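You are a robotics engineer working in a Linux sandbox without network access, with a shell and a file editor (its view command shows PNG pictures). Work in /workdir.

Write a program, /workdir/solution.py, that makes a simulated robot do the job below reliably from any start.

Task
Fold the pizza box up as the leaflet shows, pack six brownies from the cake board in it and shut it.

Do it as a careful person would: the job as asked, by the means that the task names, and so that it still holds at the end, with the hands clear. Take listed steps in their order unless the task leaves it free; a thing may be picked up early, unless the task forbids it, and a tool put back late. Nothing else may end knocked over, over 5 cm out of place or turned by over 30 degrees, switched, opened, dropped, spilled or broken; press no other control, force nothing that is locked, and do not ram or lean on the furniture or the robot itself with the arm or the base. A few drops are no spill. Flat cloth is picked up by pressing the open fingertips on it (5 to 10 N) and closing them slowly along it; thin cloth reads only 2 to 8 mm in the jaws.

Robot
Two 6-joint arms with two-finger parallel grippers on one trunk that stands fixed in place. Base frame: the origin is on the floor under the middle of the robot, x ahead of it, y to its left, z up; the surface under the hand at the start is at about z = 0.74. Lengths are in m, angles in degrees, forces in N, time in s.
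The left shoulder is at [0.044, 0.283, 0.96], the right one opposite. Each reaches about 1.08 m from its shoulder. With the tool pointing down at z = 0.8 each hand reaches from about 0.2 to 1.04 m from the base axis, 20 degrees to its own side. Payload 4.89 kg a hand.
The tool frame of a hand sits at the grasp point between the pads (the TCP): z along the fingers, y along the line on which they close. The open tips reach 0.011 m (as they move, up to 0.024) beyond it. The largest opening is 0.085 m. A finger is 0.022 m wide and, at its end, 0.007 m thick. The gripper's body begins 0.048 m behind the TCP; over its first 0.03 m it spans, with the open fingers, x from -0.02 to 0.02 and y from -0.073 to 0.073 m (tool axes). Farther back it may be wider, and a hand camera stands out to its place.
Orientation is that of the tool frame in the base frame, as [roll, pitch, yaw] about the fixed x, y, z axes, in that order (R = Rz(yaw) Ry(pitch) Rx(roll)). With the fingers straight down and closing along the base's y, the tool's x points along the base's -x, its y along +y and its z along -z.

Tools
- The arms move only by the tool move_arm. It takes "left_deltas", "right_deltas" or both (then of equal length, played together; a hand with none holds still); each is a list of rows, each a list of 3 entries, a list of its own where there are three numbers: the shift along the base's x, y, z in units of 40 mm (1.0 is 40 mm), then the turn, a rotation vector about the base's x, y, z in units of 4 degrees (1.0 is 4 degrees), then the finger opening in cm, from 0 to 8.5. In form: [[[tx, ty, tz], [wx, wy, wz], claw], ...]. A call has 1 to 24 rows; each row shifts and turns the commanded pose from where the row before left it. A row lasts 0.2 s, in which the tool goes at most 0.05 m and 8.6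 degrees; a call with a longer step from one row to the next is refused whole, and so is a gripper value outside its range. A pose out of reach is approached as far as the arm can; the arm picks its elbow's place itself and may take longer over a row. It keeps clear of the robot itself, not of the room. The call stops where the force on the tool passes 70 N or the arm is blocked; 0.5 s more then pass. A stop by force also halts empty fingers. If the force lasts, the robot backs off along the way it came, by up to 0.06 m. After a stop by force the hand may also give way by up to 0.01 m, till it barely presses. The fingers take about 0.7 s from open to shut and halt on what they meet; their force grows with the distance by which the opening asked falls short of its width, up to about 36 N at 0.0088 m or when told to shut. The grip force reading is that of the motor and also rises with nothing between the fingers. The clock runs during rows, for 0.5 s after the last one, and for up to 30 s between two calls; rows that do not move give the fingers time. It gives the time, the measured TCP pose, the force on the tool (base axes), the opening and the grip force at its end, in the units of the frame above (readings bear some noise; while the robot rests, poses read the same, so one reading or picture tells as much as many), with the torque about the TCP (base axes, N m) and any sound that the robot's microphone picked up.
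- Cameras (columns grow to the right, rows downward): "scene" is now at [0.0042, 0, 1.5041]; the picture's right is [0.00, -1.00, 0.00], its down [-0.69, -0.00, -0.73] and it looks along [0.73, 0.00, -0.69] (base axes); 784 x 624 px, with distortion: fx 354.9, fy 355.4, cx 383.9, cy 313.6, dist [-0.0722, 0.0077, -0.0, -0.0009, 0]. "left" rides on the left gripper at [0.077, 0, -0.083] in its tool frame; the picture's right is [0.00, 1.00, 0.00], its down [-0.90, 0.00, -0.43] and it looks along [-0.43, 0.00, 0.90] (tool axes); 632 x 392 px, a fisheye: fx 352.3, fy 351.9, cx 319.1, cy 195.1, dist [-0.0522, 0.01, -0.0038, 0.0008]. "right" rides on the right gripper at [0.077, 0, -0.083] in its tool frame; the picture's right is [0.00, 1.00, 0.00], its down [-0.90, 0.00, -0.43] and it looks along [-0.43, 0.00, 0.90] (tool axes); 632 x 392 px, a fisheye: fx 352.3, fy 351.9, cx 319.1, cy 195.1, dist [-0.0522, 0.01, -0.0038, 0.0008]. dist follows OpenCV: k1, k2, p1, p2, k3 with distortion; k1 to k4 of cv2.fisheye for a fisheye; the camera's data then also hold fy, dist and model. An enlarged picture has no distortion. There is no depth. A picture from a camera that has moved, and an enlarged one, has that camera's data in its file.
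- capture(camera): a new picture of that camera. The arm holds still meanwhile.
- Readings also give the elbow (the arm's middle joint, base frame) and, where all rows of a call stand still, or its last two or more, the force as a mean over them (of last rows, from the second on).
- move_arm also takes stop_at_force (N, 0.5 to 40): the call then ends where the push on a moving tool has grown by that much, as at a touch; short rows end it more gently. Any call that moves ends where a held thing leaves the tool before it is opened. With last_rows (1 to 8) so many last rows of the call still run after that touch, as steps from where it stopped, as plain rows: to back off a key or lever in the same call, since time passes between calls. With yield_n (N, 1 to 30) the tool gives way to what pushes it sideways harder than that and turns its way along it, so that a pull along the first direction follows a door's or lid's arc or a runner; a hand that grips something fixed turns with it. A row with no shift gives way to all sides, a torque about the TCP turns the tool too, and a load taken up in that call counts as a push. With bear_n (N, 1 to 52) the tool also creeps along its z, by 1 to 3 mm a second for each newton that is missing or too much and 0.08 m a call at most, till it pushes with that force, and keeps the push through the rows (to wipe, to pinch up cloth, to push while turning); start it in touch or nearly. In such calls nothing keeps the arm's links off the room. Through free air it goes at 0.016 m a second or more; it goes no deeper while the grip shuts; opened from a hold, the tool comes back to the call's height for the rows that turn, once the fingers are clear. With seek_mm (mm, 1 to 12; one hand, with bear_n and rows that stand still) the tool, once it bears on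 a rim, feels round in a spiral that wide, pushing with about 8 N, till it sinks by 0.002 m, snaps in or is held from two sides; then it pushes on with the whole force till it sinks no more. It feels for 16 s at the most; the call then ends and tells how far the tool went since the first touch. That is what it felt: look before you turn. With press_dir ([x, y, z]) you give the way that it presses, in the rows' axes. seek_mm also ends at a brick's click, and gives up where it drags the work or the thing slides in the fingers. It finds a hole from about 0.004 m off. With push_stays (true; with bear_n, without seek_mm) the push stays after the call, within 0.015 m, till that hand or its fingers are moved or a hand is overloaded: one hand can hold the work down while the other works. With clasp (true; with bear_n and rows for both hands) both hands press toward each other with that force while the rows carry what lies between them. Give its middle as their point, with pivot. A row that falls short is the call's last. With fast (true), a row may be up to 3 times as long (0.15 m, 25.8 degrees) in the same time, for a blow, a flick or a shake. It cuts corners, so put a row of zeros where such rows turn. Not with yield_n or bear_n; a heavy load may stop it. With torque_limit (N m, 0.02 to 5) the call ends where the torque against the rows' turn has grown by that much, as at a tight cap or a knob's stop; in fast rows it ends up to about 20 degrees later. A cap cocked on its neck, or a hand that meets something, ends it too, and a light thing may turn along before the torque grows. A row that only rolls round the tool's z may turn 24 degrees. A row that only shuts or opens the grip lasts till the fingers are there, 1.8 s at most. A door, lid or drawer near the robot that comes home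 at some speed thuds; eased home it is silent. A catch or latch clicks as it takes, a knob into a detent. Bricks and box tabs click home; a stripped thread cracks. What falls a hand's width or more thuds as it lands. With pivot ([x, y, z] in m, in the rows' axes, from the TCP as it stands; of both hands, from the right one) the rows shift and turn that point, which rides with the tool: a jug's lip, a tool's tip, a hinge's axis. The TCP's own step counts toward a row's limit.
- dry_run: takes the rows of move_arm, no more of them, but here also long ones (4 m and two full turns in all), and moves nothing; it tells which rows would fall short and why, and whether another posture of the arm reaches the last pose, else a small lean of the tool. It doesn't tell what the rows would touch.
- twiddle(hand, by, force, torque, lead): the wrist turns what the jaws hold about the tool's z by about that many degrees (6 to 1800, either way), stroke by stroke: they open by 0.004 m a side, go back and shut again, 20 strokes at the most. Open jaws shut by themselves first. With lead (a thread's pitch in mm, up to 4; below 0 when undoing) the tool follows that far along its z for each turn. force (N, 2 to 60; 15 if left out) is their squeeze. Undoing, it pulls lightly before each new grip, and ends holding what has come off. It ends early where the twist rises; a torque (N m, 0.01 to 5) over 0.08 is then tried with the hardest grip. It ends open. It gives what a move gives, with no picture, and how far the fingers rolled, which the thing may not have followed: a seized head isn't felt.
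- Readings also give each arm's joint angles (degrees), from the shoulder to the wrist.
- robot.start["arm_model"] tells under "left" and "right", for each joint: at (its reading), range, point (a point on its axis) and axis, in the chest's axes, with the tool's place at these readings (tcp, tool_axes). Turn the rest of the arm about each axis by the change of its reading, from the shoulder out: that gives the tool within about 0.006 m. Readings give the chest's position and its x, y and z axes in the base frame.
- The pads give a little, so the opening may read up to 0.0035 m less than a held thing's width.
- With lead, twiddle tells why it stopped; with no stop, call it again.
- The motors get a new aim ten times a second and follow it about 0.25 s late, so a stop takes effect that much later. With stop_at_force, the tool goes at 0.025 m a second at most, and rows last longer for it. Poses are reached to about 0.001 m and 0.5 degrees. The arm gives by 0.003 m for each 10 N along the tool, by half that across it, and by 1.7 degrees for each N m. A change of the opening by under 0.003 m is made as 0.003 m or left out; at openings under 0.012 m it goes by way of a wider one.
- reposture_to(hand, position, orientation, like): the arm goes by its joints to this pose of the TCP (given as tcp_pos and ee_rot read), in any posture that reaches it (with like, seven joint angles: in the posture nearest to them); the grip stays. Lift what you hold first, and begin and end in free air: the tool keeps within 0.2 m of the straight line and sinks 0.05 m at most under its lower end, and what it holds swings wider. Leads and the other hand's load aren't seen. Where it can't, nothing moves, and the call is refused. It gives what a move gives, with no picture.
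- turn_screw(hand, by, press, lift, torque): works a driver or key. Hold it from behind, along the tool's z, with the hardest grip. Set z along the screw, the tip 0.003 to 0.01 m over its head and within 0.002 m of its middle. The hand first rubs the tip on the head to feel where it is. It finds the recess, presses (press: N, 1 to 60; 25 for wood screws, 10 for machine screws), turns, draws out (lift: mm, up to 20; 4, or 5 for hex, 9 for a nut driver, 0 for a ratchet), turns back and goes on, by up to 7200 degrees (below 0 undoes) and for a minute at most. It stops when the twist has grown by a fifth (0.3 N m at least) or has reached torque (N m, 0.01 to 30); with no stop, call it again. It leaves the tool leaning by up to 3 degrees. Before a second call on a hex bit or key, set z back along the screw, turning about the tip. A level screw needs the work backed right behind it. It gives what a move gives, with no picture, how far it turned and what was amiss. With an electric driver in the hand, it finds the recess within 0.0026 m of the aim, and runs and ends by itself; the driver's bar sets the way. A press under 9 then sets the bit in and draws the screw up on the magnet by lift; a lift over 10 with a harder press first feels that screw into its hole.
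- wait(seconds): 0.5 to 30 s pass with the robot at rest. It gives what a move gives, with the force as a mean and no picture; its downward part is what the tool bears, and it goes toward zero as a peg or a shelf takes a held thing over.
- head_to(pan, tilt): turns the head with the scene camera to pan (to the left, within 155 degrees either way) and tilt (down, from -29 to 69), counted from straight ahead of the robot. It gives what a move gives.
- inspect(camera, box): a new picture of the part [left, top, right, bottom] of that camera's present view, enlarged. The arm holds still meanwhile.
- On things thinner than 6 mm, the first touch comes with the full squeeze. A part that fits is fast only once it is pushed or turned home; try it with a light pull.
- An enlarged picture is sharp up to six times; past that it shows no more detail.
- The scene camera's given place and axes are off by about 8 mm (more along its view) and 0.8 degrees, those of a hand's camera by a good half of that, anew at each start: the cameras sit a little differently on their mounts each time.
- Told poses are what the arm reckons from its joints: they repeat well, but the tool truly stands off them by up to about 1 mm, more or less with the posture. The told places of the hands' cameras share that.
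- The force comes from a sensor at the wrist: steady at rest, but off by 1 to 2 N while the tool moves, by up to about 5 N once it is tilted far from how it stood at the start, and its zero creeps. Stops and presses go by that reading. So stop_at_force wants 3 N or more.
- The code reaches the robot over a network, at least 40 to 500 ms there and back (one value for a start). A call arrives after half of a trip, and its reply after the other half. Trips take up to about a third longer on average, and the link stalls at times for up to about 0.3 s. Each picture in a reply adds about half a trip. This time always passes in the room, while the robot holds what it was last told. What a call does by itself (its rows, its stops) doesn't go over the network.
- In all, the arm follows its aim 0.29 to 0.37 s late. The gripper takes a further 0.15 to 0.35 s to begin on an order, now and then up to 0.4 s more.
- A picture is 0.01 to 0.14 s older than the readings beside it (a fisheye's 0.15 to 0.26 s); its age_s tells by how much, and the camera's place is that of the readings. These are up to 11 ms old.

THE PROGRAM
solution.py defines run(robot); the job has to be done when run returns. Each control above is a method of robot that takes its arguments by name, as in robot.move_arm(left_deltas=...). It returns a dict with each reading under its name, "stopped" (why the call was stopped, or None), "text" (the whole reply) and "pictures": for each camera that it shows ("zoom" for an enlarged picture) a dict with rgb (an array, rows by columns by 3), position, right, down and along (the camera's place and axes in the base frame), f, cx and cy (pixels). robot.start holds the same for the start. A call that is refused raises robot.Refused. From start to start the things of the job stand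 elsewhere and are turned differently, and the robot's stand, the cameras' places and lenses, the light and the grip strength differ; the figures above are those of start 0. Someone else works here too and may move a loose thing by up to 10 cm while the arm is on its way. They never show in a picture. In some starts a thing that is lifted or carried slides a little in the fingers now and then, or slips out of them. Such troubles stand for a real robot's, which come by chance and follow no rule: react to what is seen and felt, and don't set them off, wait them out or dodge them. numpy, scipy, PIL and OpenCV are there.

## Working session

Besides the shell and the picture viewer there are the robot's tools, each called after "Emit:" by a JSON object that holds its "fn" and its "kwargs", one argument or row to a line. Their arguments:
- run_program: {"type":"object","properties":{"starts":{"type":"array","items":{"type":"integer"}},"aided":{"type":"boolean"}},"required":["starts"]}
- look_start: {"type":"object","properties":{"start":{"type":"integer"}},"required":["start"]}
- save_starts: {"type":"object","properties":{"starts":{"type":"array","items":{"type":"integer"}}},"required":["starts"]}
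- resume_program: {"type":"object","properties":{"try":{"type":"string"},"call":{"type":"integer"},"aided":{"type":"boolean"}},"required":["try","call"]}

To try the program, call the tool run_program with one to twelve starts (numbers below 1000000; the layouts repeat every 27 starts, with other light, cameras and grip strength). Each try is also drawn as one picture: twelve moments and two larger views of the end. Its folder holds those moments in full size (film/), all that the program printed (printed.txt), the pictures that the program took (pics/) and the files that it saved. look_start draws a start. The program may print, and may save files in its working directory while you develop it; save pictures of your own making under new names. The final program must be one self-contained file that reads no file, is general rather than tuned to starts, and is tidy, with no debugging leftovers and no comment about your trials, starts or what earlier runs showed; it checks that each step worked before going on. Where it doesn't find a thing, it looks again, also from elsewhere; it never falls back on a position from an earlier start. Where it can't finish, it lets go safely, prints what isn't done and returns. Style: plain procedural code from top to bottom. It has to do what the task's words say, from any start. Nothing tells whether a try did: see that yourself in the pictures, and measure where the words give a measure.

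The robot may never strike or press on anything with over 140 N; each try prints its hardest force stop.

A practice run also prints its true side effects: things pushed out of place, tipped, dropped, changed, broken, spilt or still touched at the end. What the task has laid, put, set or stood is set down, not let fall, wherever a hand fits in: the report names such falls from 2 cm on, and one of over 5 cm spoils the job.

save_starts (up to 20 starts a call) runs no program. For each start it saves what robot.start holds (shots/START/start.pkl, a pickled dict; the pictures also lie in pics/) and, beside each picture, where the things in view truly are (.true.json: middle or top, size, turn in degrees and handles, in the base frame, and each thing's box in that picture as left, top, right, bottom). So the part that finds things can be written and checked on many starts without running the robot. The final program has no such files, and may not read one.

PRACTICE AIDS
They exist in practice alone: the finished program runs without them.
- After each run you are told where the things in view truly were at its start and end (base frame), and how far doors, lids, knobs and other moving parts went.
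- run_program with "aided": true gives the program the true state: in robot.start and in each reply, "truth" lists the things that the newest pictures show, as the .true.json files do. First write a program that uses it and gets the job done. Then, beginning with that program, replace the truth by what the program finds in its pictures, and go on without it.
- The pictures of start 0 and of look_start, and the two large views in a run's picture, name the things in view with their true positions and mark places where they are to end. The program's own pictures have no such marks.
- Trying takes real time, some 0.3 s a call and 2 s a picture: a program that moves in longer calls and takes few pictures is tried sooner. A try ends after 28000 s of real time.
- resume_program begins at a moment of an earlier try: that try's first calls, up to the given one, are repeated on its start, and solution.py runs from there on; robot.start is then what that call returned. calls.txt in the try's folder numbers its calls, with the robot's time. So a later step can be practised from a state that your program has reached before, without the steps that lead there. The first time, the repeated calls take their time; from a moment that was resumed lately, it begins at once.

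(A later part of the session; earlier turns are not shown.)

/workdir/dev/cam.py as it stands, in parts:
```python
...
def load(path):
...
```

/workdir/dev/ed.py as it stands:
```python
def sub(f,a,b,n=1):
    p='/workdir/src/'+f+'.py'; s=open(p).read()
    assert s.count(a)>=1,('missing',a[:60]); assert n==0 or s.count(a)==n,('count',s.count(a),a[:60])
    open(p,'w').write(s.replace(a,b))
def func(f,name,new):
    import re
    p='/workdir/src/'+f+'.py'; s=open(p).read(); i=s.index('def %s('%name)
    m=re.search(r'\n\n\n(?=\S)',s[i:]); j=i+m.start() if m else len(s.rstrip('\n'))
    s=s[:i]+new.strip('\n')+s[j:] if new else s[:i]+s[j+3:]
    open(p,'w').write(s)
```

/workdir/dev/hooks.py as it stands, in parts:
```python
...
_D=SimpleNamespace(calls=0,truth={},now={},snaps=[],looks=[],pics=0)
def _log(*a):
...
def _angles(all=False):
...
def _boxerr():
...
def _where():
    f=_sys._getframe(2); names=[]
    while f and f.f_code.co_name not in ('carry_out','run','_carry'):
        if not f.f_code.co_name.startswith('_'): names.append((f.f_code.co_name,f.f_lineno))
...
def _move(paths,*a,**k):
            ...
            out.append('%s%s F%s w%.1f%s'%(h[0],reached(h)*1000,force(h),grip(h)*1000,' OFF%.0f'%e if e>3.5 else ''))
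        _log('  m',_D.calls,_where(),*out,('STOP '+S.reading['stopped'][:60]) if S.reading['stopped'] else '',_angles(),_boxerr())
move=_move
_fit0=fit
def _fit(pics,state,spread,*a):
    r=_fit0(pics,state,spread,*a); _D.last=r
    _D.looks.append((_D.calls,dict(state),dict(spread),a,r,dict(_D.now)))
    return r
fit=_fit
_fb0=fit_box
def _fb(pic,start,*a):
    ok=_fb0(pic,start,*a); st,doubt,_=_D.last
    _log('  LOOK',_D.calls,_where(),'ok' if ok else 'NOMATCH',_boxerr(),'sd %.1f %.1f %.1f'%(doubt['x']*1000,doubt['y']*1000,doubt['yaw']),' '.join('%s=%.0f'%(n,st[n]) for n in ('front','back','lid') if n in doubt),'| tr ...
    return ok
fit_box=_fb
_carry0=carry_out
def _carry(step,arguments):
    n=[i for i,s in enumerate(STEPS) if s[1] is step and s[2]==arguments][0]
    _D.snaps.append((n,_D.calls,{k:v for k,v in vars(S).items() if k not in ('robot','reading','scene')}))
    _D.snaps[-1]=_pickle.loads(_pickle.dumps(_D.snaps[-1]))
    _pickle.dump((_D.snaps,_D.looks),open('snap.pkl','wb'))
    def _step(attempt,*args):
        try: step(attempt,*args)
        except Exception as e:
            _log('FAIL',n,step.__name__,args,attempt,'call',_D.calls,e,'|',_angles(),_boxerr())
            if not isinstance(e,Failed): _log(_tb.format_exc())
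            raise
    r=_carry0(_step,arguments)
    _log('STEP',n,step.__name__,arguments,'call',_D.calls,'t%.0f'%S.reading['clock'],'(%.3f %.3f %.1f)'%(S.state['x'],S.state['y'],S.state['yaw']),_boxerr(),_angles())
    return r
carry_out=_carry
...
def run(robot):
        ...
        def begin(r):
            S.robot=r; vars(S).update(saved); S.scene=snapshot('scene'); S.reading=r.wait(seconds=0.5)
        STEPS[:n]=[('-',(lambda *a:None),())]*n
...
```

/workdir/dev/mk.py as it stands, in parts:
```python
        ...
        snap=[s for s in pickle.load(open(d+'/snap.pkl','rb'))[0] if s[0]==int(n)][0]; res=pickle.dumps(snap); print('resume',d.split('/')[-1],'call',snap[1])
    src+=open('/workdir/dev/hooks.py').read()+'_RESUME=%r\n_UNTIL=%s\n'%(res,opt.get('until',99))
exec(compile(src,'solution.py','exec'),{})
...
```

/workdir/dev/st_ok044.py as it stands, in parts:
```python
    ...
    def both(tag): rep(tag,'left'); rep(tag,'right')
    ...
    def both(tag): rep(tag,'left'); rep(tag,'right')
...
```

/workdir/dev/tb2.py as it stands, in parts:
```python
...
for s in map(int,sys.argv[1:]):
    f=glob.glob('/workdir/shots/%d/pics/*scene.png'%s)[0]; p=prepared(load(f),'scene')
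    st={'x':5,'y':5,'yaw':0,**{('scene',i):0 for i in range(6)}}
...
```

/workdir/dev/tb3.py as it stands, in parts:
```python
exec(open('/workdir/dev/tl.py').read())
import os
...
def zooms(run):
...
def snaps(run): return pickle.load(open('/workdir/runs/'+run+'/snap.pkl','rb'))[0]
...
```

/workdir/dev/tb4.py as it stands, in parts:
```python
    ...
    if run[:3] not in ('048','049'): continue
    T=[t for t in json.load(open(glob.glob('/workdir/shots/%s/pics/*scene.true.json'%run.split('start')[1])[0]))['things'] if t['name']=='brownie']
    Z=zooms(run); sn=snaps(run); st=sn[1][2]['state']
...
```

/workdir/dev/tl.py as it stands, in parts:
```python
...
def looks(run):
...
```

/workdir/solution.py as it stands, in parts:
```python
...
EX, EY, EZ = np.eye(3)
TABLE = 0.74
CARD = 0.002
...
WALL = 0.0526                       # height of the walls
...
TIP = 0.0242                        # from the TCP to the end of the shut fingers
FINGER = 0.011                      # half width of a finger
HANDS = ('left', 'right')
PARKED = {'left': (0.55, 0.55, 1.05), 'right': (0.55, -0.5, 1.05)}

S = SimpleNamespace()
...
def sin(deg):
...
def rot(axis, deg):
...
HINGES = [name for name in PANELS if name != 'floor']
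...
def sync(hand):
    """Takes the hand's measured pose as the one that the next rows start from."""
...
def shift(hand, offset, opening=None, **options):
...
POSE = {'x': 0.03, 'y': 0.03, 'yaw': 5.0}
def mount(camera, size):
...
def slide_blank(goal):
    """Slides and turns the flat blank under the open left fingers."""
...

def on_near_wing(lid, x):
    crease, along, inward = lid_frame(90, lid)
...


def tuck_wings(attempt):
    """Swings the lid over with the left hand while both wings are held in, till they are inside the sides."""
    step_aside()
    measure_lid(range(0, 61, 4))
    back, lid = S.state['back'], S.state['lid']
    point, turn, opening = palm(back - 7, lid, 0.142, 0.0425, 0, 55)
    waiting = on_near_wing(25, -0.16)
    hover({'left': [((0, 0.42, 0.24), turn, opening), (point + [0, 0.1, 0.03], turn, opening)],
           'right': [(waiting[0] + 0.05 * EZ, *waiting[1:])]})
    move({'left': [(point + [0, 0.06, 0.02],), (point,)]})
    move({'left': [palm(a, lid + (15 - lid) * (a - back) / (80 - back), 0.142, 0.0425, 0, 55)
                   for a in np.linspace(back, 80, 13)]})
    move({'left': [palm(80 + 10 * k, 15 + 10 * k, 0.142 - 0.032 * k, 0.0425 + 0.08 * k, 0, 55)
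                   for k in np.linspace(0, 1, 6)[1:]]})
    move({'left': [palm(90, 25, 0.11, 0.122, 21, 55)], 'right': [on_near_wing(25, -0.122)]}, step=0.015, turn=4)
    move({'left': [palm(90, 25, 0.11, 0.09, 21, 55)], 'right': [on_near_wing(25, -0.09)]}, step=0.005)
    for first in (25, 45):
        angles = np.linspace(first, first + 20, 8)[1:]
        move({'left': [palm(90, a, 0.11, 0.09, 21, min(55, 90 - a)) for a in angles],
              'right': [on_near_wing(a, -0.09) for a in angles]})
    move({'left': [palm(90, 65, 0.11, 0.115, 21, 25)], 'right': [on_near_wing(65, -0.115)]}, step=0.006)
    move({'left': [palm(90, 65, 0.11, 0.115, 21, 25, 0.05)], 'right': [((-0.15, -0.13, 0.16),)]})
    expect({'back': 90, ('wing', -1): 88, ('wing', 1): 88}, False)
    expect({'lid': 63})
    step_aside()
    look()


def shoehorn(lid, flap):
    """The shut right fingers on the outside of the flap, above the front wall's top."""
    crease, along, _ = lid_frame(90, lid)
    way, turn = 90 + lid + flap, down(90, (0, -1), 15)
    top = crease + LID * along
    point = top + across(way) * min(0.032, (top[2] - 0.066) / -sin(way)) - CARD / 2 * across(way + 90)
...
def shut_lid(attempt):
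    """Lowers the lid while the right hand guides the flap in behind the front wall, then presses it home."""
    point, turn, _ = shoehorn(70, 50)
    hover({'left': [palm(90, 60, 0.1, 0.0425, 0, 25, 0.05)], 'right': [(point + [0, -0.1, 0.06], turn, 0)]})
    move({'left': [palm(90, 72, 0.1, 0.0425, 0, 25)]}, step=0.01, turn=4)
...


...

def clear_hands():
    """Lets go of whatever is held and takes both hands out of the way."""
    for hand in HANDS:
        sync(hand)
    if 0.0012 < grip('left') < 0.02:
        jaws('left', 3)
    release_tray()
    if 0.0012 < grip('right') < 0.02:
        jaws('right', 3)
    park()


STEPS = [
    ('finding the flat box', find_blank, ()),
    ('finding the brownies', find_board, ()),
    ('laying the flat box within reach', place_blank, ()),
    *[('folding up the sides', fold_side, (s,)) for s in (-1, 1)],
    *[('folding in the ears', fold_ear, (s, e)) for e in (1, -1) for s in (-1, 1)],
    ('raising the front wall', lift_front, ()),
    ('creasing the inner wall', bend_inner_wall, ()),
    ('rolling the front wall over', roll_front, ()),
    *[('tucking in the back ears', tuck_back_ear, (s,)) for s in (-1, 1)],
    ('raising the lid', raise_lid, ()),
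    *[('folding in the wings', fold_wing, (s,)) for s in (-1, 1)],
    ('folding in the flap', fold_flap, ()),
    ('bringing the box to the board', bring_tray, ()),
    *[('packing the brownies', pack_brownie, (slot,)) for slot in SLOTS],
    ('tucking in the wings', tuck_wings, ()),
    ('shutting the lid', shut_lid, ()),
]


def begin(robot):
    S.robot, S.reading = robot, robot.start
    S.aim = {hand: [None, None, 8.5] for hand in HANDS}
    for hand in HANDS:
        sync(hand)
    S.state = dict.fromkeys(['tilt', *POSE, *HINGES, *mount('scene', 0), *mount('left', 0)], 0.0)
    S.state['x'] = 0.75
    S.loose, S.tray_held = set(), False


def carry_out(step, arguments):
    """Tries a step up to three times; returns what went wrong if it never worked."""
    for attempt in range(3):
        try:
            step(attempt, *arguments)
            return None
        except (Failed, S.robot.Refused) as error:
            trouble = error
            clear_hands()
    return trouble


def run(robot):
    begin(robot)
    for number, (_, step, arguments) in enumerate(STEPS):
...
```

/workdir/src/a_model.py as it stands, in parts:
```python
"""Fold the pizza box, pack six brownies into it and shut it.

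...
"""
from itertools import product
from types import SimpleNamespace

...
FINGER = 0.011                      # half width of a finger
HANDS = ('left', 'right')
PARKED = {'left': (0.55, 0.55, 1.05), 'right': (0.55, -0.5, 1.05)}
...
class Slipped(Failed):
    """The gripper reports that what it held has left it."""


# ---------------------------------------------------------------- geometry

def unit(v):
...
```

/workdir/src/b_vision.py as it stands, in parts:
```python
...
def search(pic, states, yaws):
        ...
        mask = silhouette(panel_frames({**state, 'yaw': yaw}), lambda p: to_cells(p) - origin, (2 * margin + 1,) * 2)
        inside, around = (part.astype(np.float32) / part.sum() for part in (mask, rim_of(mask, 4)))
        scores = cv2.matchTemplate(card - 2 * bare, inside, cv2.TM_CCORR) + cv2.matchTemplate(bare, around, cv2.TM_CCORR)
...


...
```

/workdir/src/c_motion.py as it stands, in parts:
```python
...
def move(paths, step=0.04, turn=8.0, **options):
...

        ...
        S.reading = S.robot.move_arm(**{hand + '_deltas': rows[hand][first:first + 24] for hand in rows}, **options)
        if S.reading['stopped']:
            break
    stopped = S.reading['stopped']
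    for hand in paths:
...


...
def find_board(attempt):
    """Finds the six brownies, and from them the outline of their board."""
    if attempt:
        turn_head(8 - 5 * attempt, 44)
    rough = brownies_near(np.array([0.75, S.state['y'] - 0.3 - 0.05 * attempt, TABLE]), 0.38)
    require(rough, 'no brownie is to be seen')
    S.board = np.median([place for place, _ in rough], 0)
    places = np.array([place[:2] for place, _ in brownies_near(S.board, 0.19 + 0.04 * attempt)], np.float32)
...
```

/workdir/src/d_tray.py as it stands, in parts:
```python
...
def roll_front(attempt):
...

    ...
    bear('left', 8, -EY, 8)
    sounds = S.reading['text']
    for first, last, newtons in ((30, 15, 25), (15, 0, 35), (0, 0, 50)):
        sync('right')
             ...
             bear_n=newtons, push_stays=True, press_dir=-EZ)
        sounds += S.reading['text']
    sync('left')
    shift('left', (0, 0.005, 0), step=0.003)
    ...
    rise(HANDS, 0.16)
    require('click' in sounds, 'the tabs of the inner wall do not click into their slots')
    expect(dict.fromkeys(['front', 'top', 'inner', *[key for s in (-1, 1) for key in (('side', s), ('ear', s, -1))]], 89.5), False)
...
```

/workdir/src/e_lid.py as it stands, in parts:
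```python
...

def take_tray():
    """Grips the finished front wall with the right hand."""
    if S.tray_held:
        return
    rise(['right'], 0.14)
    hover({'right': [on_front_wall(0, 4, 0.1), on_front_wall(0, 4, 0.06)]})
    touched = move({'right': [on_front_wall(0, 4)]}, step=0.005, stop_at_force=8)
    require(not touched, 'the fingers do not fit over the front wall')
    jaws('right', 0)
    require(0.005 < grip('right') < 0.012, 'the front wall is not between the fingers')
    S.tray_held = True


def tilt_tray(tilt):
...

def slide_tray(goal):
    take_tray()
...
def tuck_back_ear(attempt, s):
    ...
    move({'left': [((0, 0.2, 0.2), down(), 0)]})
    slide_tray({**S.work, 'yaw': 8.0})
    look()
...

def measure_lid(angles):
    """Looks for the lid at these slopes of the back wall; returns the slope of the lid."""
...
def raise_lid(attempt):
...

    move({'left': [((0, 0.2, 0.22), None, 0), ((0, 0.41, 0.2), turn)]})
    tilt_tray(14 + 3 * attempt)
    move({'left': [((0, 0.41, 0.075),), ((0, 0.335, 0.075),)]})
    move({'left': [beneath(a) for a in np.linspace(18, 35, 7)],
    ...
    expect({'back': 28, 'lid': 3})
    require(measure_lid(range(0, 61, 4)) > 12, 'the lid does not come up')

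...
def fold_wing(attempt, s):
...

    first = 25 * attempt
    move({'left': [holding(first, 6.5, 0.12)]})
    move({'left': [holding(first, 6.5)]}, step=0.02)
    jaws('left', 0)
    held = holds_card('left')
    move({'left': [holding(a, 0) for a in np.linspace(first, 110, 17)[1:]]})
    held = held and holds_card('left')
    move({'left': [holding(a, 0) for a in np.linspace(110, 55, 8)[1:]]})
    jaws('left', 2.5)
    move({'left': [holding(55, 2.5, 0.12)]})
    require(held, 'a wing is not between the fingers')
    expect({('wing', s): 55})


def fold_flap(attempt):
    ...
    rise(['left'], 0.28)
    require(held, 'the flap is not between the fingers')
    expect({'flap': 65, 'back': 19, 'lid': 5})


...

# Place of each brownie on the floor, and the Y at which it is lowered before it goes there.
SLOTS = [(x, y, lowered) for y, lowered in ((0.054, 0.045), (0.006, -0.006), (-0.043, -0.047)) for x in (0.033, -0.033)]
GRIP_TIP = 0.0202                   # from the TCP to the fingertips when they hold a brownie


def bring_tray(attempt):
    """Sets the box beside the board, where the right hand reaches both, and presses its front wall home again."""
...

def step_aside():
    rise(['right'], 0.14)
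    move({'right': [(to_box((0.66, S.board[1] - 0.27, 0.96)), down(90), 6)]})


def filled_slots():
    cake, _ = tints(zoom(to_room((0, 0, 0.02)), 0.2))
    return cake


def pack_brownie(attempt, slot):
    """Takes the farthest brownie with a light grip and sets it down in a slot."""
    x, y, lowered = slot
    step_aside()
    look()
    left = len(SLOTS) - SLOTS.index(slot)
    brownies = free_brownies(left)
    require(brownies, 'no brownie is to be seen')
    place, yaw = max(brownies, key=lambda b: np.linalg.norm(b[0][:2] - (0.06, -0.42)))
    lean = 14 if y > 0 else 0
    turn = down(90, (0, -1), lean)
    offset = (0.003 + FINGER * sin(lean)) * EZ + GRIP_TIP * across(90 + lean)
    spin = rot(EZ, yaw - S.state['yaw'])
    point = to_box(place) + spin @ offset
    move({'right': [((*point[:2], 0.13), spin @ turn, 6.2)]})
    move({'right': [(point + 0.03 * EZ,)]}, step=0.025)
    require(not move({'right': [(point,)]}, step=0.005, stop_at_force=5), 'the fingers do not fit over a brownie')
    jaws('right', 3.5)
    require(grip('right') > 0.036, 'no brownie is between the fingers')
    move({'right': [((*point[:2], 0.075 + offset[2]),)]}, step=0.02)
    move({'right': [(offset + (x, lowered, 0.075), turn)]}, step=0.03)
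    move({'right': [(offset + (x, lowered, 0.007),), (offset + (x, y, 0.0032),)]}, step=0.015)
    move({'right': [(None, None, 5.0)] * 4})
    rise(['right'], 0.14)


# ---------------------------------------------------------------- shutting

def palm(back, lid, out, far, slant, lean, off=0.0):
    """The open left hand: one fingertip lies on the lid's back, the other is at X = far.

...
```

```bash
cd /workdir && cat > /tmp/e.py <<'E'
exec(open('/workdir/dev/ed.py').read())
sub('c_motion','''        if S.reading['stopped']:
            break
''','''        S.clicks += S.reading['text'].count('click')
        if S.reading['stopped']:
            break
''')
sub('d_tray','''    sounds = S.reading['text']
''','')
sub('d_tray','''        sounds += S.reading['text']
''','')
sub('d_tray','''    require('click' in sounds, 'the tabs''','''    require(S.clicks >= 2, 'the tabs''')
sub('a_model','''HANDS = (''','''GRIP_TIP = 0.0202                   # from the TCP to the fingertips when they hold a brownie
# Place of each brownie on the floor, and the Y at which it is lowered before it goes there.
SLOTS = [(x, y, lowered) for y, lowered in ((0.054, 0.045), (0.006, -0.006), (-0.043, -0.047)) for x in (0.033, -0.033)]
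HANDS = (''')
func('e_lid','take_tray','''
def take_tray():
    """Grips the finished front wall with the right hand."""
    if S.tray_held:
        return
    rise(['right'], 0.14)
    hover({'right': [on_front_wall(0, 4, 0.1), on_front_wall(0, 4, 0.06)]}, anywhere=True)
    touched = move({'right': [on_front_wall(0, 4)]}, step=0.005, stop_at_force=8)
    require(not touched, 'the fingers do not fit over the front wall')
    jaws('right', 0)
    require(0.005 < grip('right') < 0.012, 'the front wall is not between the fingers')
    S.tray_held = True
''')
func('e_lid','slide_tray','''
def slide_tray():
    """Takes the box by its front wall and, unless it is there, slides it to the place of work."""
    take_tray()
    require(grip('right') > 0.005, 'the front wall slipped from the fingers')
    if not in_place(0.01, 3):
        tilt_tray(0)
        S.state.update(S.work)
        move({'right': [on_front_wall(0)]}, step=0.012, turn=3)
''')
sub('e_lid',"slide_tray({**S.work, 'yaw': 8.0})","slide_tray()")
func('e_lid','measure_lid','')
sub('e_lid','''    take_tray()
    turn = down(0, (0, 1), 45)
''','''    if attempt:
        for s in (-1, 1):
            tuck_back_ear(attempt, s)
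    turn = down(0, (0, 1), 45)
''')
sub('e_lid','''    move({'left': [((0, 0.2, 0.22), None, 0), ((0, 0.41, 0.2), turn)]})
    tilt_tray(14 + 3 * attempt)
''','''    move({'left': [((0, 0.2, 0.26), None, 0), ((0, 0.41, 0.24), turn)]})
    tilt_tray(14 + 2 * attempt)
    expect({'back': S.state['back'], 'lid': S.state['lid']})
''')
sub('e_lid','''    require(measure_lid(range(0, 61, 4)) > 12, 'the lid does not come up')''','''    look()
    require(S.state['back'] > 10, 'the back wall does not come up')''')
sub('e_lid','''    take_tray()
    tilt_tray(18)
    measure_lid(S.state['back'] + np.arange(-20, 21, 4))
''','''    slide_tray()
    tilt_tray(18)
    look()
''')
sub('e_lid','''    first = 25 * attempt
    move({'left': [holding(first, 6.5, 0.12)]})
    move({'left': [holding(first, 6.5)]}, step=0.02)
    jaws('left', 0)
    held = holds_card('left')
    move({'left': [holding(a, 0) for a in np.linspace(first, 110, 17)[1:]]})
    held = held and holds_card('left')
''','''    first = take_panel('left', holding, (0, 35, 60), 6.5, 0.12)
    expect({('wing', s): 55})
    move({'left': [holding(a, 0) for a in np.linspace(first, 110, 17)[1:]]})
    held = holds_card('left')
''')
sub('e_lid','''    require(held, 'a wing is not between the fingers')
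    expect({('wing', s): 55})
''','''    require(held, 'a wing slipped from the fingers')
''')
sub('e_lid','''    first = 25 * attempt
    move({'left': [holding(0, first, 6.5, 0.08)]})
    move({'left': [holding(0, first, 6.5)]}, step=0.02)
    jaws('left', 0)
    held = holds_card('left')
''','''    first = take_panel('left', lambda *grasp: holding(0, *grasp), (0, 35, 60), 6.5, 0.08)
    expect({'flap': 65, 'back': 19, 'lid': 5})
''')
sub('e_lid',"held = held and holds_card('left')","held = holds_card('left')")
sub('e_lid','''    require(held, 'the flap is not between the fingers')
    expect({'flap': 65, 'back': 19, 'lid': 5})
''','''    require(held, 'the flap slipped from the fingers')
''')
p='/workdir/src/e_lid.py'; s=open(p).read(); i=s.index('# Place of each brownie'); j=s.index('# ---------------------------------------------------------------- shutting')
s=s[:i]+'''def step_aside():
    """Takes the right hand to where it hides neither box nor board."""
    rise(['right'], 0.14)
    move({'right': [(to_box((0.66, S.board[1] - 0.27, 0.96)), down(90), 6.4)]})


def bring_tray(attempt):
    """Sets the box beside the board, where the right hand reaches both."""
    park(['left'])
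    release_tray()
    step_aside()
    find_board(attempt)
    S.work.update(y=S.board_corners[:, 1].max() + 0.11, yaw=0.0)
    slide_tray()
    release_tray()


def survey():
    """The slots that are filled, and the brownies that stand anywhere else."""
    step_aside()
    look()
    require(in_place(0.03, 9), 'the box is not where it was put')
    inside = [brownie for brownie in brownies_near(to_room((0, 0, 0)), 0.14) if in_box(brownie[0])]
    for half in (0.19, 0.28, 0.38):
        loose = [brownie for brownie in brownies_near(S.board, half) if not in_box(brownie[0])]
        if len(inside) + len(loose) >= len(SLOTS):
            break
    filled = []
    for place, yaw in inside:
        slots = [slot for slot in SLOTS if (np.abs(to_box(place)[:2] - slot[:2]) < (0.011, 0.008)).all()]
        filled += slots
        if not slots:
            loose.append((place, yaw))
    return filled, loose


def over_brownie(place, yaw, lean, height, opening=None):
    """The right hand at a brownie that stands at a place in the box frame, or that much higher."""
    spin = rot(EZ, yaw)
    offset = (height + 0.003 + FINGER * sin(lean)) * EZ + GRIP_TIP * across(90 + lean)
    return place + spin @ offset, spin @ down(90, (0, -1), lean), opening


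def holds_brownie():
    return np.mean([S.robot.wait(seconds=0.5)['right_finger_force'] for _ in range(4)]) > 0.4


def carry(waypoint, **options):
    """Moves the right hand with a brownie; so light a grip may be taken for a loss, so it feels for itself."""
    for _ in range(5):
        try:
            return move({'right': [waypoint]}, **options)
        except Slipped:
            require(holds_brownie(), 'a brownie slipped from the fingers')
    raise Failed('a brownie does not stay put in the fingers')


def set_down(place, yaw, lean):
    """Lowers the held brownie from just above its place, and lets go."""
    carry(over_brownie(place, yaw, lean, 0.001), step=0.003, stop_at_force=4)
    move({'right': [(None, None, 5.0)] * 4})


def pick_up(place, yaw, lean):
    """Takes a brownie with a light grip, from where it stands when the hand has come."""
    for _ in range(3):
        move({'right': [over_brownie(to_box(place), yaw - S.state['yaw'], lean, 0.1, 6.4)]})
        seen = min(brownies_near(place, 0.15), key=lambda b: np.linalg.norm(b[0] - place), default=(place, yaw))
        if np.linalg.norm(seen[0] - place) < 0.005:
            break
        place, yaw = seen
    stand = to_box(place), yaw - S.state['yaw'], lean
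    move({'right': [over_brownie(*stand, 0.06 if in_box(place) else 0.03)]}, step=0.025)
    touched = move({'right': [over_brownie(*stand, 0)]}, step=0.004, stop_at_force=4)
    require(not touched, 'the fingers do not fit over a brownie')
    jaws('right', 4.9)
    carry((None, None, 4.15))
    return stand


def pack_brownie(attempt, slot):
    """Takes a brownie, any that has strayed into the box first, and sets it down in a slot."""
    filled, loose = survey()
    if slot in filled:
        return
    require(loose, 'no brownie is to be seen')
    x, y, lowered = slot
    lean = 14 if y > 0 else 0
    place, yaw = max(loose, key=lambda b: in_box(b[0]) + np.linalg.norm(b[0][:2] - (0.06, -0.42)))
    stand = pick_up(place, yaw, lean)
    clear = WALL + 0.012
    try:
        carry(over_brownie(*stand, clear - stand[0][2]), step=0.015)
        require(holds_brownie(), 'no brownie is between the fingers')
        stand = stand[0] @ box_axes().T + to_room((0, 0, 0)), stand[1] + S.state['yaw'], lean
        look()
        require(in_place(0.03, 9), 'the box is not where it was put')
        carry(over_brownie((x, lowered, 0), 0, lean, clear), step=0.025)
        blocked = carry(over_brownie((x, lowered, 0), 0, lean, 0.008), step=0.004, stop_at_force=4)
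        require(not blocked, 'something is in the way in the box')
    except Failed:
        if holds_brownie():
            stand = to_box(place), yaw - S.state['yaw'], lean
            carry(((*aimed('right')[:2], over_brownie((0, 0, 0), 0, lean, clear)[0][2]),), step=0.015)
            carry(over_brownie(*stand, clear - stand[0][2]), step=0.025)
            set_down(*stand)
        raise
    carry(over_brownie((x, y, 0), 0, lean, 0.005), step=0.005)
    set_down((x, y, CARD), 0, lean)
    require(slot in survey()[0], 'a brownie is not in its place')


'''+s[j:]
s=s.replace("""        stand = stand[0] @ box_axes().T + to_room((0, 0, 0)), stand[1] + S.state['yaw'], lean
""","")
open(p,'w').write(s)
E
python3 /tmp/e.py
```

```text
(no output)
```

```bash
cd /workdir && cat > /tmp/e.py <<'E'
exec(open('/workdir/dev/ed.py').read())
func('e_lid','over_brownie','''
def at_brownie(brownie, lean, above=0.0, opening=None):
    """The right hand at a brownie's place and turn in the room, or that much higher."""
    spin = rot(EZ, brownie[1] - S.state['yaw'])
    offset = (above + 0.003 + FINGER * sin(lean)) * EZ + GRIP_TIP * across(90 + lean)
    return to_box(brownie[0]) + spin @ offset, spin @ down(90, (0, -1), lean), opening


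def on_floor(x, y):
    return to_room((x, y, CARD)), S.state['yaw']


def over_walls(brownie, lean):
    return at_brownie(brownie, lean, TABLE + WALL + 0.012 - brownie[0][2])
''')
func('e_lid','set_down','''
def set_down(brownie, lean):
    carry(at_brownie(brownie, lean, 0.001), step=0.003, stop_at_force=4)
    move({'right': [(None, None, 5.0)] * 4})
''')
func('e_lid','pick_up','''
def pick_up(brownie, lean):
    """Takes a brownie with a light grip; returns where it stood when the hand had come."""
    for _ in range(3):
        move({'right': [at_brownie(brownie, lean, 0.1, 6.4)]})
        place = brownie[0]
        brownie = min(brownies_near(place, 0.15), key=lambda seen: np.linalg.norm(seen[0] - place), default=brownie)
        if np.linalg.norm(brownie[0] - place) < 0.005:
            break
    move({'right': [at_brownie(brownie, lean, 0.06 if in_box(brownie[0]) else 0.03)]}, step=0.025)
    touched = move({'right': [at_brownie(brownie, lean)]}, step=0.004, stop_at_force=4)
    require(not touched, 'the fingers do not fit over a brownie')
    jaws('right', 4.9)
    carry((None, None, 4.15))
    require(holds_brownie(), 'no brownie is between the fingers')
    return brownie
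''')
func('e_lid','pack_brownie','''
def pack_brownie(attempt, slot):
    """Takes a brownie, first any that has strayed into the box, and sets it down in a slot."""
    filled, loose = survey()
    if slot in filled:
        return
    require(loose, 'no brownie is to be seen')
    x, y, lowered = slot
    lean = 14 if y > 0 else 0
    brownie = pick_up(max(loose, key=lambda b: in_box(b[0]) + np.linalg.norm(b[0][:2] - RIGHT_BASE)), lean)
    try:
        carry(over_walls(brownie, lean), step=0.015)
        carry(over_walls(on_floor(x, lowered), lean), step=0.025)
        look()
        require(in_place(0.03, 9), 'the box is not where it was put')
        carry(over_walls(on_floor(x, lowered), lean), step=0.025)
        blocked = carry(at_brownie(on_floor(x, lowered), lean, 0.006), step=0.004, stop_at_force=4)
        require(not blocked, 'something is in the way in the box')
    except Failed:
        if holds_brownie():
            carry(((*aimed('right')[:2], over_walls(brownie, lean)[0][2]),), step=0.015)
            carry(over_walls(brownie, lean), step=0.025)
            set_down(brownie, lean)
        raise
    carry(at_brownie(on_floor(x, y), lean, 0.003), step=0.005)
    set_down(on_floor(x, y), lean)
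    require(slot in survey()[0], 'a brownie is not in its place')
''')
sub('a_model','''PARKED = ''','''RIGHT_BASE = (0.06, -0.42)
PARKED = ''')
func('e_lid','on_near_wing','''
def on_near_wing(back, lid, x):
    crease, along, inward = lid_frame(back, lid)
    turn = rot(EX, 15) @ down(0, (-1, 0), 25)
    return crease + 0.11 * along + 0.023 * inward + x * EX + turn @ [FINGER, 0, -TIP], turn, 0
''')
func('e_lid','tuck_wings','''
def tuck_wings(attempt):
    """Swings the lid over with the left hand while both wings are held in, till they are inside the sides."""
    step_aside()
    look()
    back, lid = S.state['back'], S.state['lid']
    if back > 85 and lid > 50:
        return
    bent = np.clip(lid + 5, 13, 35)
    point, turn, opening = palm(back - 7, lid, 0.142, 0.0425, 0, 55)
    waiting = on_near_wing(80, bent, -0.16)
    hover({'left': [((0, 0.42, 0.26), turn, opening), (point + [0, 0.1, 0.03], turn, opening)],
           'right': [(waiting[0] + 0.05 * EZ, *waiting[1:])]})
    move({'left': [(point + [0, 0.06, 0.02],), (point,)]})
    move({'left': [palm(*slopes, 0.142, 0.0425, 0, 55) for slopes in np.linspace((back, lid), (80, bent), 13)]})
    move({'left': [palm(80, bent, 0.11, 0.122, 0, 55)]}, step=0.015)

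    def squeezing(slopes, x):
        return {'left': [palm(*pair, 0.11, x, 21, min(55, 180 - sum(pair))) for pair in slopes],
                'right': [on_near_wing(*pair, -x) for pair in slopes]}

    move(squeezing([(80, bent)], 0.122), step=0.015, turn=4)
    move(squeezing([(80, bent)], 0.088), step=0.005)
    swing = [*np.linspace((80, bent), (90, max(25, bent)), 7), *np.linspace((90, max(25, bent)), (90, 65), 13)[1:]]
    jammed = move(squeezing(swing[1:], 0.088), stop_at_force=14)
    move({'left': [(aimed('left') + 0.027 * EX,)], 'right': [(aimed('right') - 0.027 * EX,)]}, step=0.006)
    move({'left': [(aimed('left') + 0.05 * across(60),)], 'right': [((-0.16, -0.13, 0.18),)]})
    if not jammed:
        expect({'back': 90, 'lid': 63, ('wing', -1): 88, ('wing', 1): 88})
    step_aside()
    look()
    require(S.state['back'] > 85 and S.state['lid'] > 50, 'the wings do not go in between the sides')
''')
sub('e_lid','''    point, turn, _ = shoehorn(70, 50)
''','''    expect({'back': 90, ('wing', -1): 88, ('wing', 1): 88}, False)
    point, turn, _ = shoehorn(70, 50)
''')
func('e_lid','clear_hands','''
def clear_hands():
    """Lets go of whatever is held and takes both hands out of the way."""
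    for hand in HANDS:
        sync(hand)
    for hand in HANDS:
        with suppress(*TROUBLES):
            if hand == 'right' and S.tray_held:
                release_tray()
            elif 0.0012 < grip(hand) < 0.02:
                jaws(hand, 3)
                shift(hand, -0.05 * box_axes().T @ S.aim[hand][1][:, 2])
            elif 0.035 < grip(hand) < 0.046:
                jaws(hand, 5)
        with suppress(*TROUBLES):
            rise([hand], 0.22)
    S.tray_held, S.state['tilt'] = False, 0
    with suppress(*TROUBLES):
        park()


def recover():
    """Looks where the box has got to and, if need be, brings it back to the place of work."""
    look_round()
    if in_place(0.015, 5):
        return
    if S.rolled:
        slide_tray()
        release_tray()
    else:
        slide_blank()
''')
func('e_lid','begin','''
def begin(robot):
    TROUBLES.append(robot.Refused)
    S.robot, S.reading = robot, robot.start
    S.aim = {hand: [None, None, 8.5] for hand in HANDS}
    for hand in HANDS:
        sync(hand)
    S.state = dict.fromkeys(['tilt', *POSE, *HINGES, *mount('scene', 0), *mount('left', 0)], 0.0)
    S.state['x'] = 0.75
    S.work, S.loose, S.clicks, S.rolled, S.tray_held = {}, set(), 0, False, False
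''')
func('e_lid','carry_out','''
def carry_out(step, arguments):
    """Tries a step up to four times; returns what went wrong if it never worked."""
    for attempt in range(4):
        try:
            if attempt and S.work:
                recover()
            step(attempt, *arguments)
            return None
        except tuple(TROUBLES) as error:
            trouble = error
            clear_hands()
    return trouble
''')
sub('a_model','''from itertools import product
''','''from contextlib import suppress
from itertools import product
''')
sub('a_model','''    """The gripper reports that what it held has left it."""
''','''    """The gripper reports that what it held has left it."""


TROUBLES = [Failed, ValueError, cv2.error]
''')
E
python3 /tmp/e.py
python3 - <<'E'
p='/workdir/dev/hooks.py'; s=open(p).read()
i=s.index('_fit0=fit'); j=s.index('_carry0=')
s=s[:i]+'''_fit0=fit
def _fit(pics,state,spread,*a):
    r=_fit0(pics,state,spread,*a); _D.fits.append(r)
    _D.looks.append((_D.calls,dict(state),dict(spread),a,r,dict(_D.now)))
    return r
fit=_fit
_D.fits=[]
_fb0=fit_box
def _fb(pic,starts,*a):
    _D.fits=[]; ok=_fb0(pic,starts,*a)
    _log('  LOOK',_D.calls,_where(),'ok' if ok else 'NOMATCH',_boxerr(),*['q%d '%q+' '.join('%s=%.0f'%(n,st[n]) for n in ('front','back','lid') if n in S.loose) for st,q in _D.fits],'| true',_angles())
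    return ok
fit_box=_fb
_hb0=holds_brownie
def holds_brownie():
    f=[S.robot.wait(seconds=0.5)['right_finger_force'] for _ in range(4)]; _log('  HOLD',_where(),f,grip('right')); return np.mean(f)>0.4
_bn0=brownies_near
def _bn(m,h):
    r=_bn0(m,h); _log('  BR',_D.calls,_where(),h,[(np.round(to_box(q)*1000).astype(int).tolist(),round(y)) for q,y in r]); return r
brownies_near=_bn
_rec0=recover
def _rec():
    try: _rec0()
    except Exception as e:
        _log('FAIL recover',_D.calls,repr(e),'|',_angles(),_boxerr()); raise
recover=_rec
'''+s[j:]
s=s.replace("S.robot=r; vars(S)","TROUBLES.append(r.Refused); S.robot=r; vars(S)")
s=s.replace("('STOP '+S.reading['stopped'][:60])","('STOP '+S.reading['stopped'][15:70])")
open(p,'w').write(s)
E
python3 dev/mk.py && python3 -m pyflakes solution.py 2>&1 | head
```

```text
built 1459 lines
python3.13: No module named pyflakes
```

```bash
cd /workdir && cat > /tmp/e.py <<'E'
exec(open('/workdir/dev/ed.py').read())
sub('a_model','''

TROUBLES = [Failed, ValueError, cv2.error]
''','')
sub('e_lid','''    TROUBLES.append(robot.Refused)
    S.robot, S.reading = robot, robot.start
''','''    S.robot, S.reading = robot, robot.start
    S.troubles = (Failed, robot.Refused, ValueError, cv2.error)
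''')
sub('e_lid','suppress(*TROUBLES)','suppress(*S.troubles)',0)
sub('e_lid','tuple(TROUBLES)','S.troubles')
p='/workdir/dev/hooks.py'; s=open(p).read()
s=s.replace("TROUBLES.append(r.Refused); S.robot=r;","S.troubles=(Failed,r.Refused,ValueError,cv2.error); S.robot=r;").replace("('robot','reading','scene')","('robot','reading','scene','troubles')")
open(p,'w').write(s)
E
python3 /tmp/e.py; python3 dev/mk.py; cat > dev/names.py <<'E'
"""undefined / unused global names"""
import ast,glob,builtins,symtable
src=''.join(open(f).read() for f in sorted(glob.glob('/workdir/src/*.py')))
g={}; exec(src,g); used=set()
def walk(t):
    for s in t.get_symbols():
        if s.is_referenced() and (s.is_global() or t.get_type()=='module'):
            used.add(s.get_name())
            if s.get_name() not in g and not hasattr(builtins,s.get_name()): print('undefined',s.get_name(),t.get_name())
        if t.get_type()=='function' and s.is_local() and not s.is_referenced() and not s.is_parameter() and s.get_name()!='_' and not any(s.get_name() in c.get_frees() for c in t.get_children() if c.get_type()=='function'): print('unused local',s.get_name(),t.get_name())
    for c in t.get_children(): walk(c)
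walk(symtable.symtable(src,'s','exec')); print('unused',set(g)-used-{'__builtins__','__doc__','run'})
print('long',[i+1 for i,l in enumerate(src.splitlines()) if len(l)>120])
E
python3 dev/names.py
cat > /tmp/t.py <<'E'
__name__='x'; exec(open('/workdir/dev/tb3.py').read())
import time
exec(open('/workdir/src/c_motion.py').read())
for run in ('049_start1','049_start2','049_start10'):
    Z=zooms(run); sn=snaps(run)
    for n,c,s in sn[2:22:3]:
        later=[k for k in Z if k>c]
        if not later: continue
        vars(S).update(pickle.loads(pickle.dumps(s))); p=prepared(load(Z[min(later)]),'scene'); st=dict(S.state)
        S.state.update(x=st['x']+0.05,y=st['y']-0.08,yaw=st['yaw']+17); t=time.time()
        q=locate(p); print(run,n,q,'%.1fs'%(time.time()-t),np.array([(S.state[k]-st[k])*(1000 if k in 'xy' else 1) for k in (*POSE,'front','back','lid')]))
E
python3 /tmp/t.py
```

```text
built 1456 lines
undefined y top
undefined lowered top
undefined x top
undefined name top
undefined panel top
undefined s top
undefined e top
undefined slot top
unused local corners block
unused local size block
unused local frames misses
unused local i genexpr
unused local i move
unused local first move
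unused local state fit_box
unused local start arc
unused local tip roll_front
unused local beneath raise_lid
unused local first fold_flap
unused {'fold_side', 'rim_points', 'pack_brownie', 'fold_ear', 'fold_wing'}
long [343, 387, 397, 886, 914, 1027, 1192]Traceback (most recent call last):
  File "/tmp/t.py", line 11, in <module>
    q=locate(p); print(run,n,q,'%.1fs'%(time.time()-t),np.array([(S.state[k]-st[k])*(1000 if k in 'xy' else 1) for k in (*POSE,'front','back','lid')]))
  File "<string>", line 222, in locate
  File "<string>", line 180, in search
cv2.error: OpenCV(4.12.0) /io/opencv/modules/imgproc/src/templmatch.cpp:1168: error: (-215:Assertion failed) (depth == CV_8U || depth == CV_32F) && type == _templ.type() && _img.dims() <= 2 in function 'matchTemplate'
```

```bash
cd /workdir && sed -i 's|(part.astype(np.float32) / part.sum() for part|(np.float32(part / part.sum()) for part|' src/b_vision.py && python3 /tmp/t.py; cat > /tmp/t2.py <<'E'
exec(open('/workdir/dev/tl.py').read())
st=dict.fromkeys(['tilt','x','y','yaw',*HINGES,*[('scene',i) for i in range(6)]],0.0); st['x']=0.75
for s in range(27):
    f=glob.glob('/workdir/shots/%d/pics/*scene.png'%s)[0]; p=prepared(load(f),'scene')
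    T=[t for t in json.load(open(f.replace('.png','.true.json')))['things'] if t['name']=='pizza box']
    r=search(p,[st],np.arange(-90,90,5.0))
    print(s,np.round([(r['x']-T[0]['centre'][0])*1000,(r['y']-T[0]['centre'][1])*1000,(r['yaw']-T[0]['yaw']+90)%180-90]) if T else '?',end=' ')
E
python3 /tmp/t2.py
```

```text
049_start1 2 320 0.4s [0.13 0.22 0.01 0.   0.   0.  ]
049_start1 5 283 0.5s [ 0.21 -0.14  0.21  0.    0.    0.  ]
049_start1 8 234 0.6s [ 0.95 -0.37 -0.57  0.    0.    0.  ]
049_start1 11 320 1.1s [ 1.6   0.21 -0.01 53.83  0.    0.  ]
049_start1 14 0 0.5s [ 50. -80.  17.   0.   0.   0.]
049_start1 17 267 3.8s [-0.28 -0.16  0.21  0.    3.96 -1.01]
049_start1 20 290 3.8s [ 0.03  0.12 -0.    0.    0.11 -0.46]
049_start2 2 314 0.5s [-0.02  0.04 -0.    0.    0.    0.  ]
049_start2 5 297 0.6s [-0.48  0.24  0.17  0.    0.    0.  ]
049_start2 8 229 0.7s [-1.74 -0.15  0.27  0.    0.    0.  ]
049_start2 11 365 1.4s [ 1.24  0.3   0.03 50.75  0.    0.  ]
049_start2 14 130 0.6s [-0.  -1.  -0.5  0.   0.   0. ]
049_start2 17 296 3.7s [-0.01  0.1   0.2   0.    2.77 -0.61]
049_start2 20 368 3.8s [ 0.19  0.27 -0.    0.   -0.   -0.01]
049_start10 2 327 0.5s [0.2  0.03 0.   0.   0.   0.  ]
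049_start10 5 308 0.7s [0.2  0.02 0.25 0.   0.   0.  ]
049_start10 8 286 0.7s [ 2.74 -0.09 -1.25  0.    0.    0.  ]
049_start10 11 302 1.4s [ 0.96  0.47 -0.16 55.95  0.    0.  ]
049_start10 14 0 0.6s [ 50. -80.  17.   0.   0.   0.]
049_start10 17 281 4.0s [-0.41 -0.01  0.14  0.    2.26 -1.69]
049_start10 20 320 3.9s [-0.19 -0.1  -0.01  0.   -0.13  0.2 ]
0 [-9. 15.  3.] 1 [-14.   2.   0.] 2 [-1.  6. -2.] 3 [-2. -6.  2.] 4 [ 0. 17. -2.] 5 [18. 13. -1.] 6 [-6.  9.  0.] 7 [19. 14. -1.] 8 [ 9. 13.  3.] 9 [ 3. -4.  3.] 10 [-6. -2.  1.] 11 [15. -9. -4.] 12 [ 9. 16.  3.] 13 [23. -3.  2.] 14 [0. 3. 1.] 15 [17.  8. -1.] 16 [-10.  21.  -1.] 17 [ 4. -2.  1.] 18 [-1.  2.  1.] 19 [-5. -7.  0.] 20 [-7.  4.  0.] 21 [ 1. -8.  1.] 22 [ -7. -18.   1.] 23 [ 22. -12.   0.] 24 [ 5. 16.  1.] 25 [ 14. -12.   1.] 26 [49. -1.  0.] 
```

```bash
cd /workdir && python3 dev/mk.py
```

```text
built 1456 lines
```

Emit:
{"fn": "run_program", "kwargs": {
  "starts": [2,5,11],
  "aided": true
}}

```text
start 2: the program ran to its end; ended at 888 s after 483 calls; force stops 0; side effects: none; picture: runs/052_start2/film.png
truly, at the start (base frame, m): pizza box middle [0.821, 0.238, 0.741], turned 27.0 degrees; brownie middle [0.725, -0.06, 0.76], turned -86.0 degrees; pizza box inside top [0.82, 0.239, 0.742], turned 27.0 degrees; brownie middle [0.886, -0.136, 0.76], turned -89.0 degrees; brownie middle [0.805, -0.059, 0.76], turned -89.0 degrees; brownie middle [0.885, -0.058, 0.76], turned -86.0 degrees; brownie middle [0.726, -0.138, 0.76], turned -91.0 degrees; brownie middle [0.806, -0.137, 0.76], turned -90.0 degrees; pizza box left back ear middle [0.661, 0.28, 0.741], turned to 0.0 degrees (shut 90.0, open 0.0); pizza box left side middle [0.712, 0.181, 0.741], turned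 to 0.0 degrees (shut 90.0, open 0.0); pizza box left lid wing middle [0.618, 0.384, 0.741], turned to 0.0 degrees (shut 90.0, open 0.0); pizza box left front ear middle [0.763, 0.082, 0.741], turned to -0.0 degrees (shut 90.0, open 0.0); pizza box back wall middle [0.769, 0.337, 0.741], turned to -0.0 degrees (shut 90.0, open 0.0); pizza box lid middle [0.719, 0.433, 0.741], turned to 0.0 degrees (shut 90.0, open 0.0); pizza box front wall middle [0.872, 0.138, 0.741], turned to -0.0 degrees (shut 90.0, open 0.0); folded teal t-shirt middle [0.785, -0.3, 0.771], turned -89.0 degrees
truly, at the end (base frame, m): pizza box middle [0.702, 0.093, 0.741], turned -1.0 degrees; pizza box inside top [0.702, 0.094, 0.742], turned -1.0 degrees; brownie middle [0.735, 0.097, 0.752], turned -90.0 degrees; brownie middle [0.735, 0.048, 0.752], turned -90.0 degrees; folded teal t-shirt middle [0.785, -0.3, 0.771], turned -89.0 degrees; folded teal t-shirt middle [0.795, -0.296, 0.75], turned -91.0 degrees
truly, parts that move: pizza box left back ear turns from 90 (shut) to 0 (open) degrees: 0 at the start, -75.7 to 172 on the way, 90.4 at the end; pizza box left side turns from 90 (shut) to 0 (open) degrees: 0 at the start, -0.2 to 161.5 on the way, 89.4 at the end; pizza box left lid wing turns from 90 (shut) to 0 (open) degrees: 0 at the start, 0 to 109.6 on the way, 88 at the end; pizza box left front ear turns from 90 (shut) to 0 (open) degrees: -0 at the start, -75.7 to 158.4 on the way, 89.6 at the end; pizza box back wall turns from 90 (shut) to 0 (open) degrees: -0 at the start, -0.3 to 90.5 on the way, 90.4 at the end; pizza box lid turns from 90 (shut) to 0 (open) degrees: 0 at the start, -0.5 to 92.2 on the way, 92.2 at the end; pizza box front wall turns from 90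 (shut) to 0 (open) degrees: -0 at the start, -1.3 to 90.6 on the way, 89.5 at the end; pizza box lid flap turns from 90 (shut) to 0 (open) degrees: -0 at the start, -0.9 to 124.5 on the way, 88.1 at the end
The box is folded, packed with six brownies and shut.

start 5: the program ran to its end; ended at 867 s after 485 calls; force stops 0; side effects: none; picture: runs/052_start5/film.png
truly, at the start (base frame, m): pizza box middle [0.81, 0.323, 0.741], turned 11.0 degrees; brownie middle [0.802, -0.085, 0.76], turned -91.0 degrees; pizza box inside top [0.809, 0.325, 0.742], turned 11.0 degrees; brownie middle [0.642, -0.083, 0.76], turned -93.0 degrees; brownie middle [0.722, -0.084, 0.76], turned -91.0 degrees; brownie middle [0.643, -0.005, 0.76], turned -87.0 degrees; brownie middle [0.723, -0.006, 0.76], turned -91.0 degrees; brownie middle [0.803, -0.007, 0.76], turned -87.0 degrees; folded teal t-shirt middle [0.735, -0.25, 0.771], turned -89.0 degrees; folded teal t-shirt middle [0.745, -0.246, 0.75], turned -91.0 degrees; cake board middle [0.722, -0.045, 0.745], turned -91.0 degrees; pizza box left back ear middle [0.669, 0.41, 0.741], turned to 0.0 degrees (shut 90.0, open 0.0); pizza box left side middle [0.689, 0.301, 0.741], turned to 0.0 degrees (shut 90.0, open 0.0); pizza box left front ear middle [0.71, 0.191, 0.741], turned to -0.0 degrees (shut 90.0, open 0.0); pizza box left lid wing middle [0.658, 0.522, 0.741], turned to 0.0 degrees (shut 90.0, open 0.0); pizza box back wall middle [0.789, 0.434, 0.741], turned to -0.0 degrees (shut 90.0, open 0.0)
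truly, at the end (base frame, m): pizza box middle [0.702, 0.144, 0.741], turned -1.0 degrees; brownie middle [0.735, 0.197, 0.752], turned -91.0 degrees; pizza box inside top [0.702, 0.145, 0.742], turned -1.0 degrees; brownie middle [0.669, 0.199, 0.752], turned -91.0 degrees; brownie middle [0.734, 0.149, 0.752], turned -91.0 degrees; brownie middle [0.667, 0.15, 0.752], turned -91.0 degrees; brownie middle [0.733, 0.101, 0.752], turned -90.0 degrees; brownie middle [0.669, 0.103, 0.752], turned -91.0 degrees; folded teal t-shirt middle [0.735, -0.25, 0.771], turned -89.0 degrees; pizza box left back ear middle [0.636, 0.228, 0.768], turned to 89.6 degrees (shut 90.0, open 0.0); folded teal t-shirt middle [0.745, -0.246, 0.75], turned -91.0 degrees
truly, parts that move: pizza box left back ear turns from 90 (shut) to 0 (open) degrees: 0 at the start, -78.5 to 172 on the way, 89.6 at the end; pizza box left side turns from 90 (shut) to 0 (open) degrees: 0 at the start, 0 to 162.2 on the way, 89.3 at the end; pizza box left front ear turns from 90 (shut) to 0 (open) degrees: -0 at the start, -76.4 to 158.1 on the way, 89.6 at the end; pizza box left lid wing turns from 90 (shut) to 0 (open) degrees: 0 at the start, -0.2 to 109.5 on the way, 88 at the end; pizza box back wall turns from 90 (shut) to 0 (open) degrees: -0 at the start, -0.1 to 90.5 on the way, 89.8 at the end; pizza box lid turns from 90 (shut) to 0 (open) degrees: 0 at the start, 0 to 92.6 on the way, 92.6 at the end; pizza box lid flap turns from 90 (shut) to 0 (open) degrees: 0 at the start, -0.8 to 124.9 on the way, 87.6 at the end; pizza box front wall turns from 90 (shut) to 0 (open) degrees: -0 at the start, -1.7 to 90.8 on the way, 89.5 at the end
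The box is folded, packed with six brownies and shut.

start 11: the program ran to its end; ended at 852 s after 486 calls; force stops 0; side effects: none; picture: runs/052_start11/film.png
truly, at the start (base frame, m): pizza box middle [0.865, 0.185, 0.741], turned 24.0 degrees; brownie middle [0.942, -0.194, 0.76], turned -78.0 degrees; pizza box inside top [0.864, 0.187, 0.742], turned 24.0 degrees; brownie middle [0.847, -0.134, 0.76], turned -78.0 degrees; brownie middle [0.926, -0.117, 0.76], turned -74.0 degrees; brownie middle [0.785, -0.227, 0.76], turned -80.0 degrees; brownie middle [0.769, -0.151, 0.76], turned -74.0 degrees; brownie middle [0.864, -0.21, 0.76], turned -79.0 degrees; folded teal t-shirt middle [0.835, -0.399, 0.771], turned -89.0 degrees; folded teal t-shirt middle [0.845, -0.395, 0.75], turned -91.0 degrees; pizza box left back ear middle [0.708, 0.239, 0.741], turned to 0.0 degrees (shut 90.0, open 0.0); cake board middle [0.856, -0.172, 0.745], turned -78.0 degrees; pizza box left lid wing middle [0.672, 0.345, 0.741], turned to 0.0 degrees (shut 90.0, open 0.0); pizza box left side middle [0.752, 0.137, 0.741], turned to 0.0 degrees (shut 90.0, open 0.0)
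truly, at the end (base frame, m): pizza box middle [0.711, 0.035, 0.741], turned 0.0 degrees; brownie middle [0.738, 0.088, 0.752], turned -90.0 degrees; pizza box inside top [0.711, 0.037, 0.742], turned 0.0 degrees; brownie middle [0.673, 0.087, 0.752], turned -89.0 degrees; brownie middle [0.739, 0.041, 0.752], turned -89.0 degrees; brownie middle [0.672, 0.039, 0.752], turned -89.0 degrees; brownie middle [0.74, -0.011, 0.752], turned -89.0 degrees; brownie middle [0.673, -0.008, 0.752], turned -89.0 degrees; folded teal t-shirt middle [0.835, -0.399, 0.771], turned -89.0 degrees; folded teal t-shirt middle [0.845, -0.395, 0.75], turned -91.0 degrees
truly, parts that move: pizza box left back ear turns from 90 (shut) to 0 (open) degrees: 0 at the start, -74.8 to 172 on the way, 90 at the end; pizza box left lid wing turns from 90 (shut) to 0 (open) degrees: 0 at the start, -0.4 to 109.3 on the way, 88 at the end; pizza box left side turns from 90 (shut) to 0 (open) degrees: 0 at the start, -1.8 to 161.3 on the way, 89.4 at the end; pizza box lid flap turns from 90 (shut) to 0 (open) degrees: 0 at the start, -0.2 to 125.1 on the way, 88.4 at the end; pizza box lid turns from 90 (shut) to 0 (open) degrees: 0 at the start, -0.6 to 91.9 on the way, 91.9 at the end; pizza box left front ear turns from 90 (shut) to 0 (open) degrees: -0 at the start, -74.8 to 157.8 on the way, 89.6 at the end; pizza box front wall turns from 90 (shut) to 0 (open) degrees: -0 at the start, -1.7 to 90.6 on the way, 89.5 at the end; pizza box back wall turns from 90 (shut) to 0 (open) degrees: -0 at the start, -0.3 to 90.5 on the way, 90.5 at the end
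The box is folded, packed with six brownies and shut.
```

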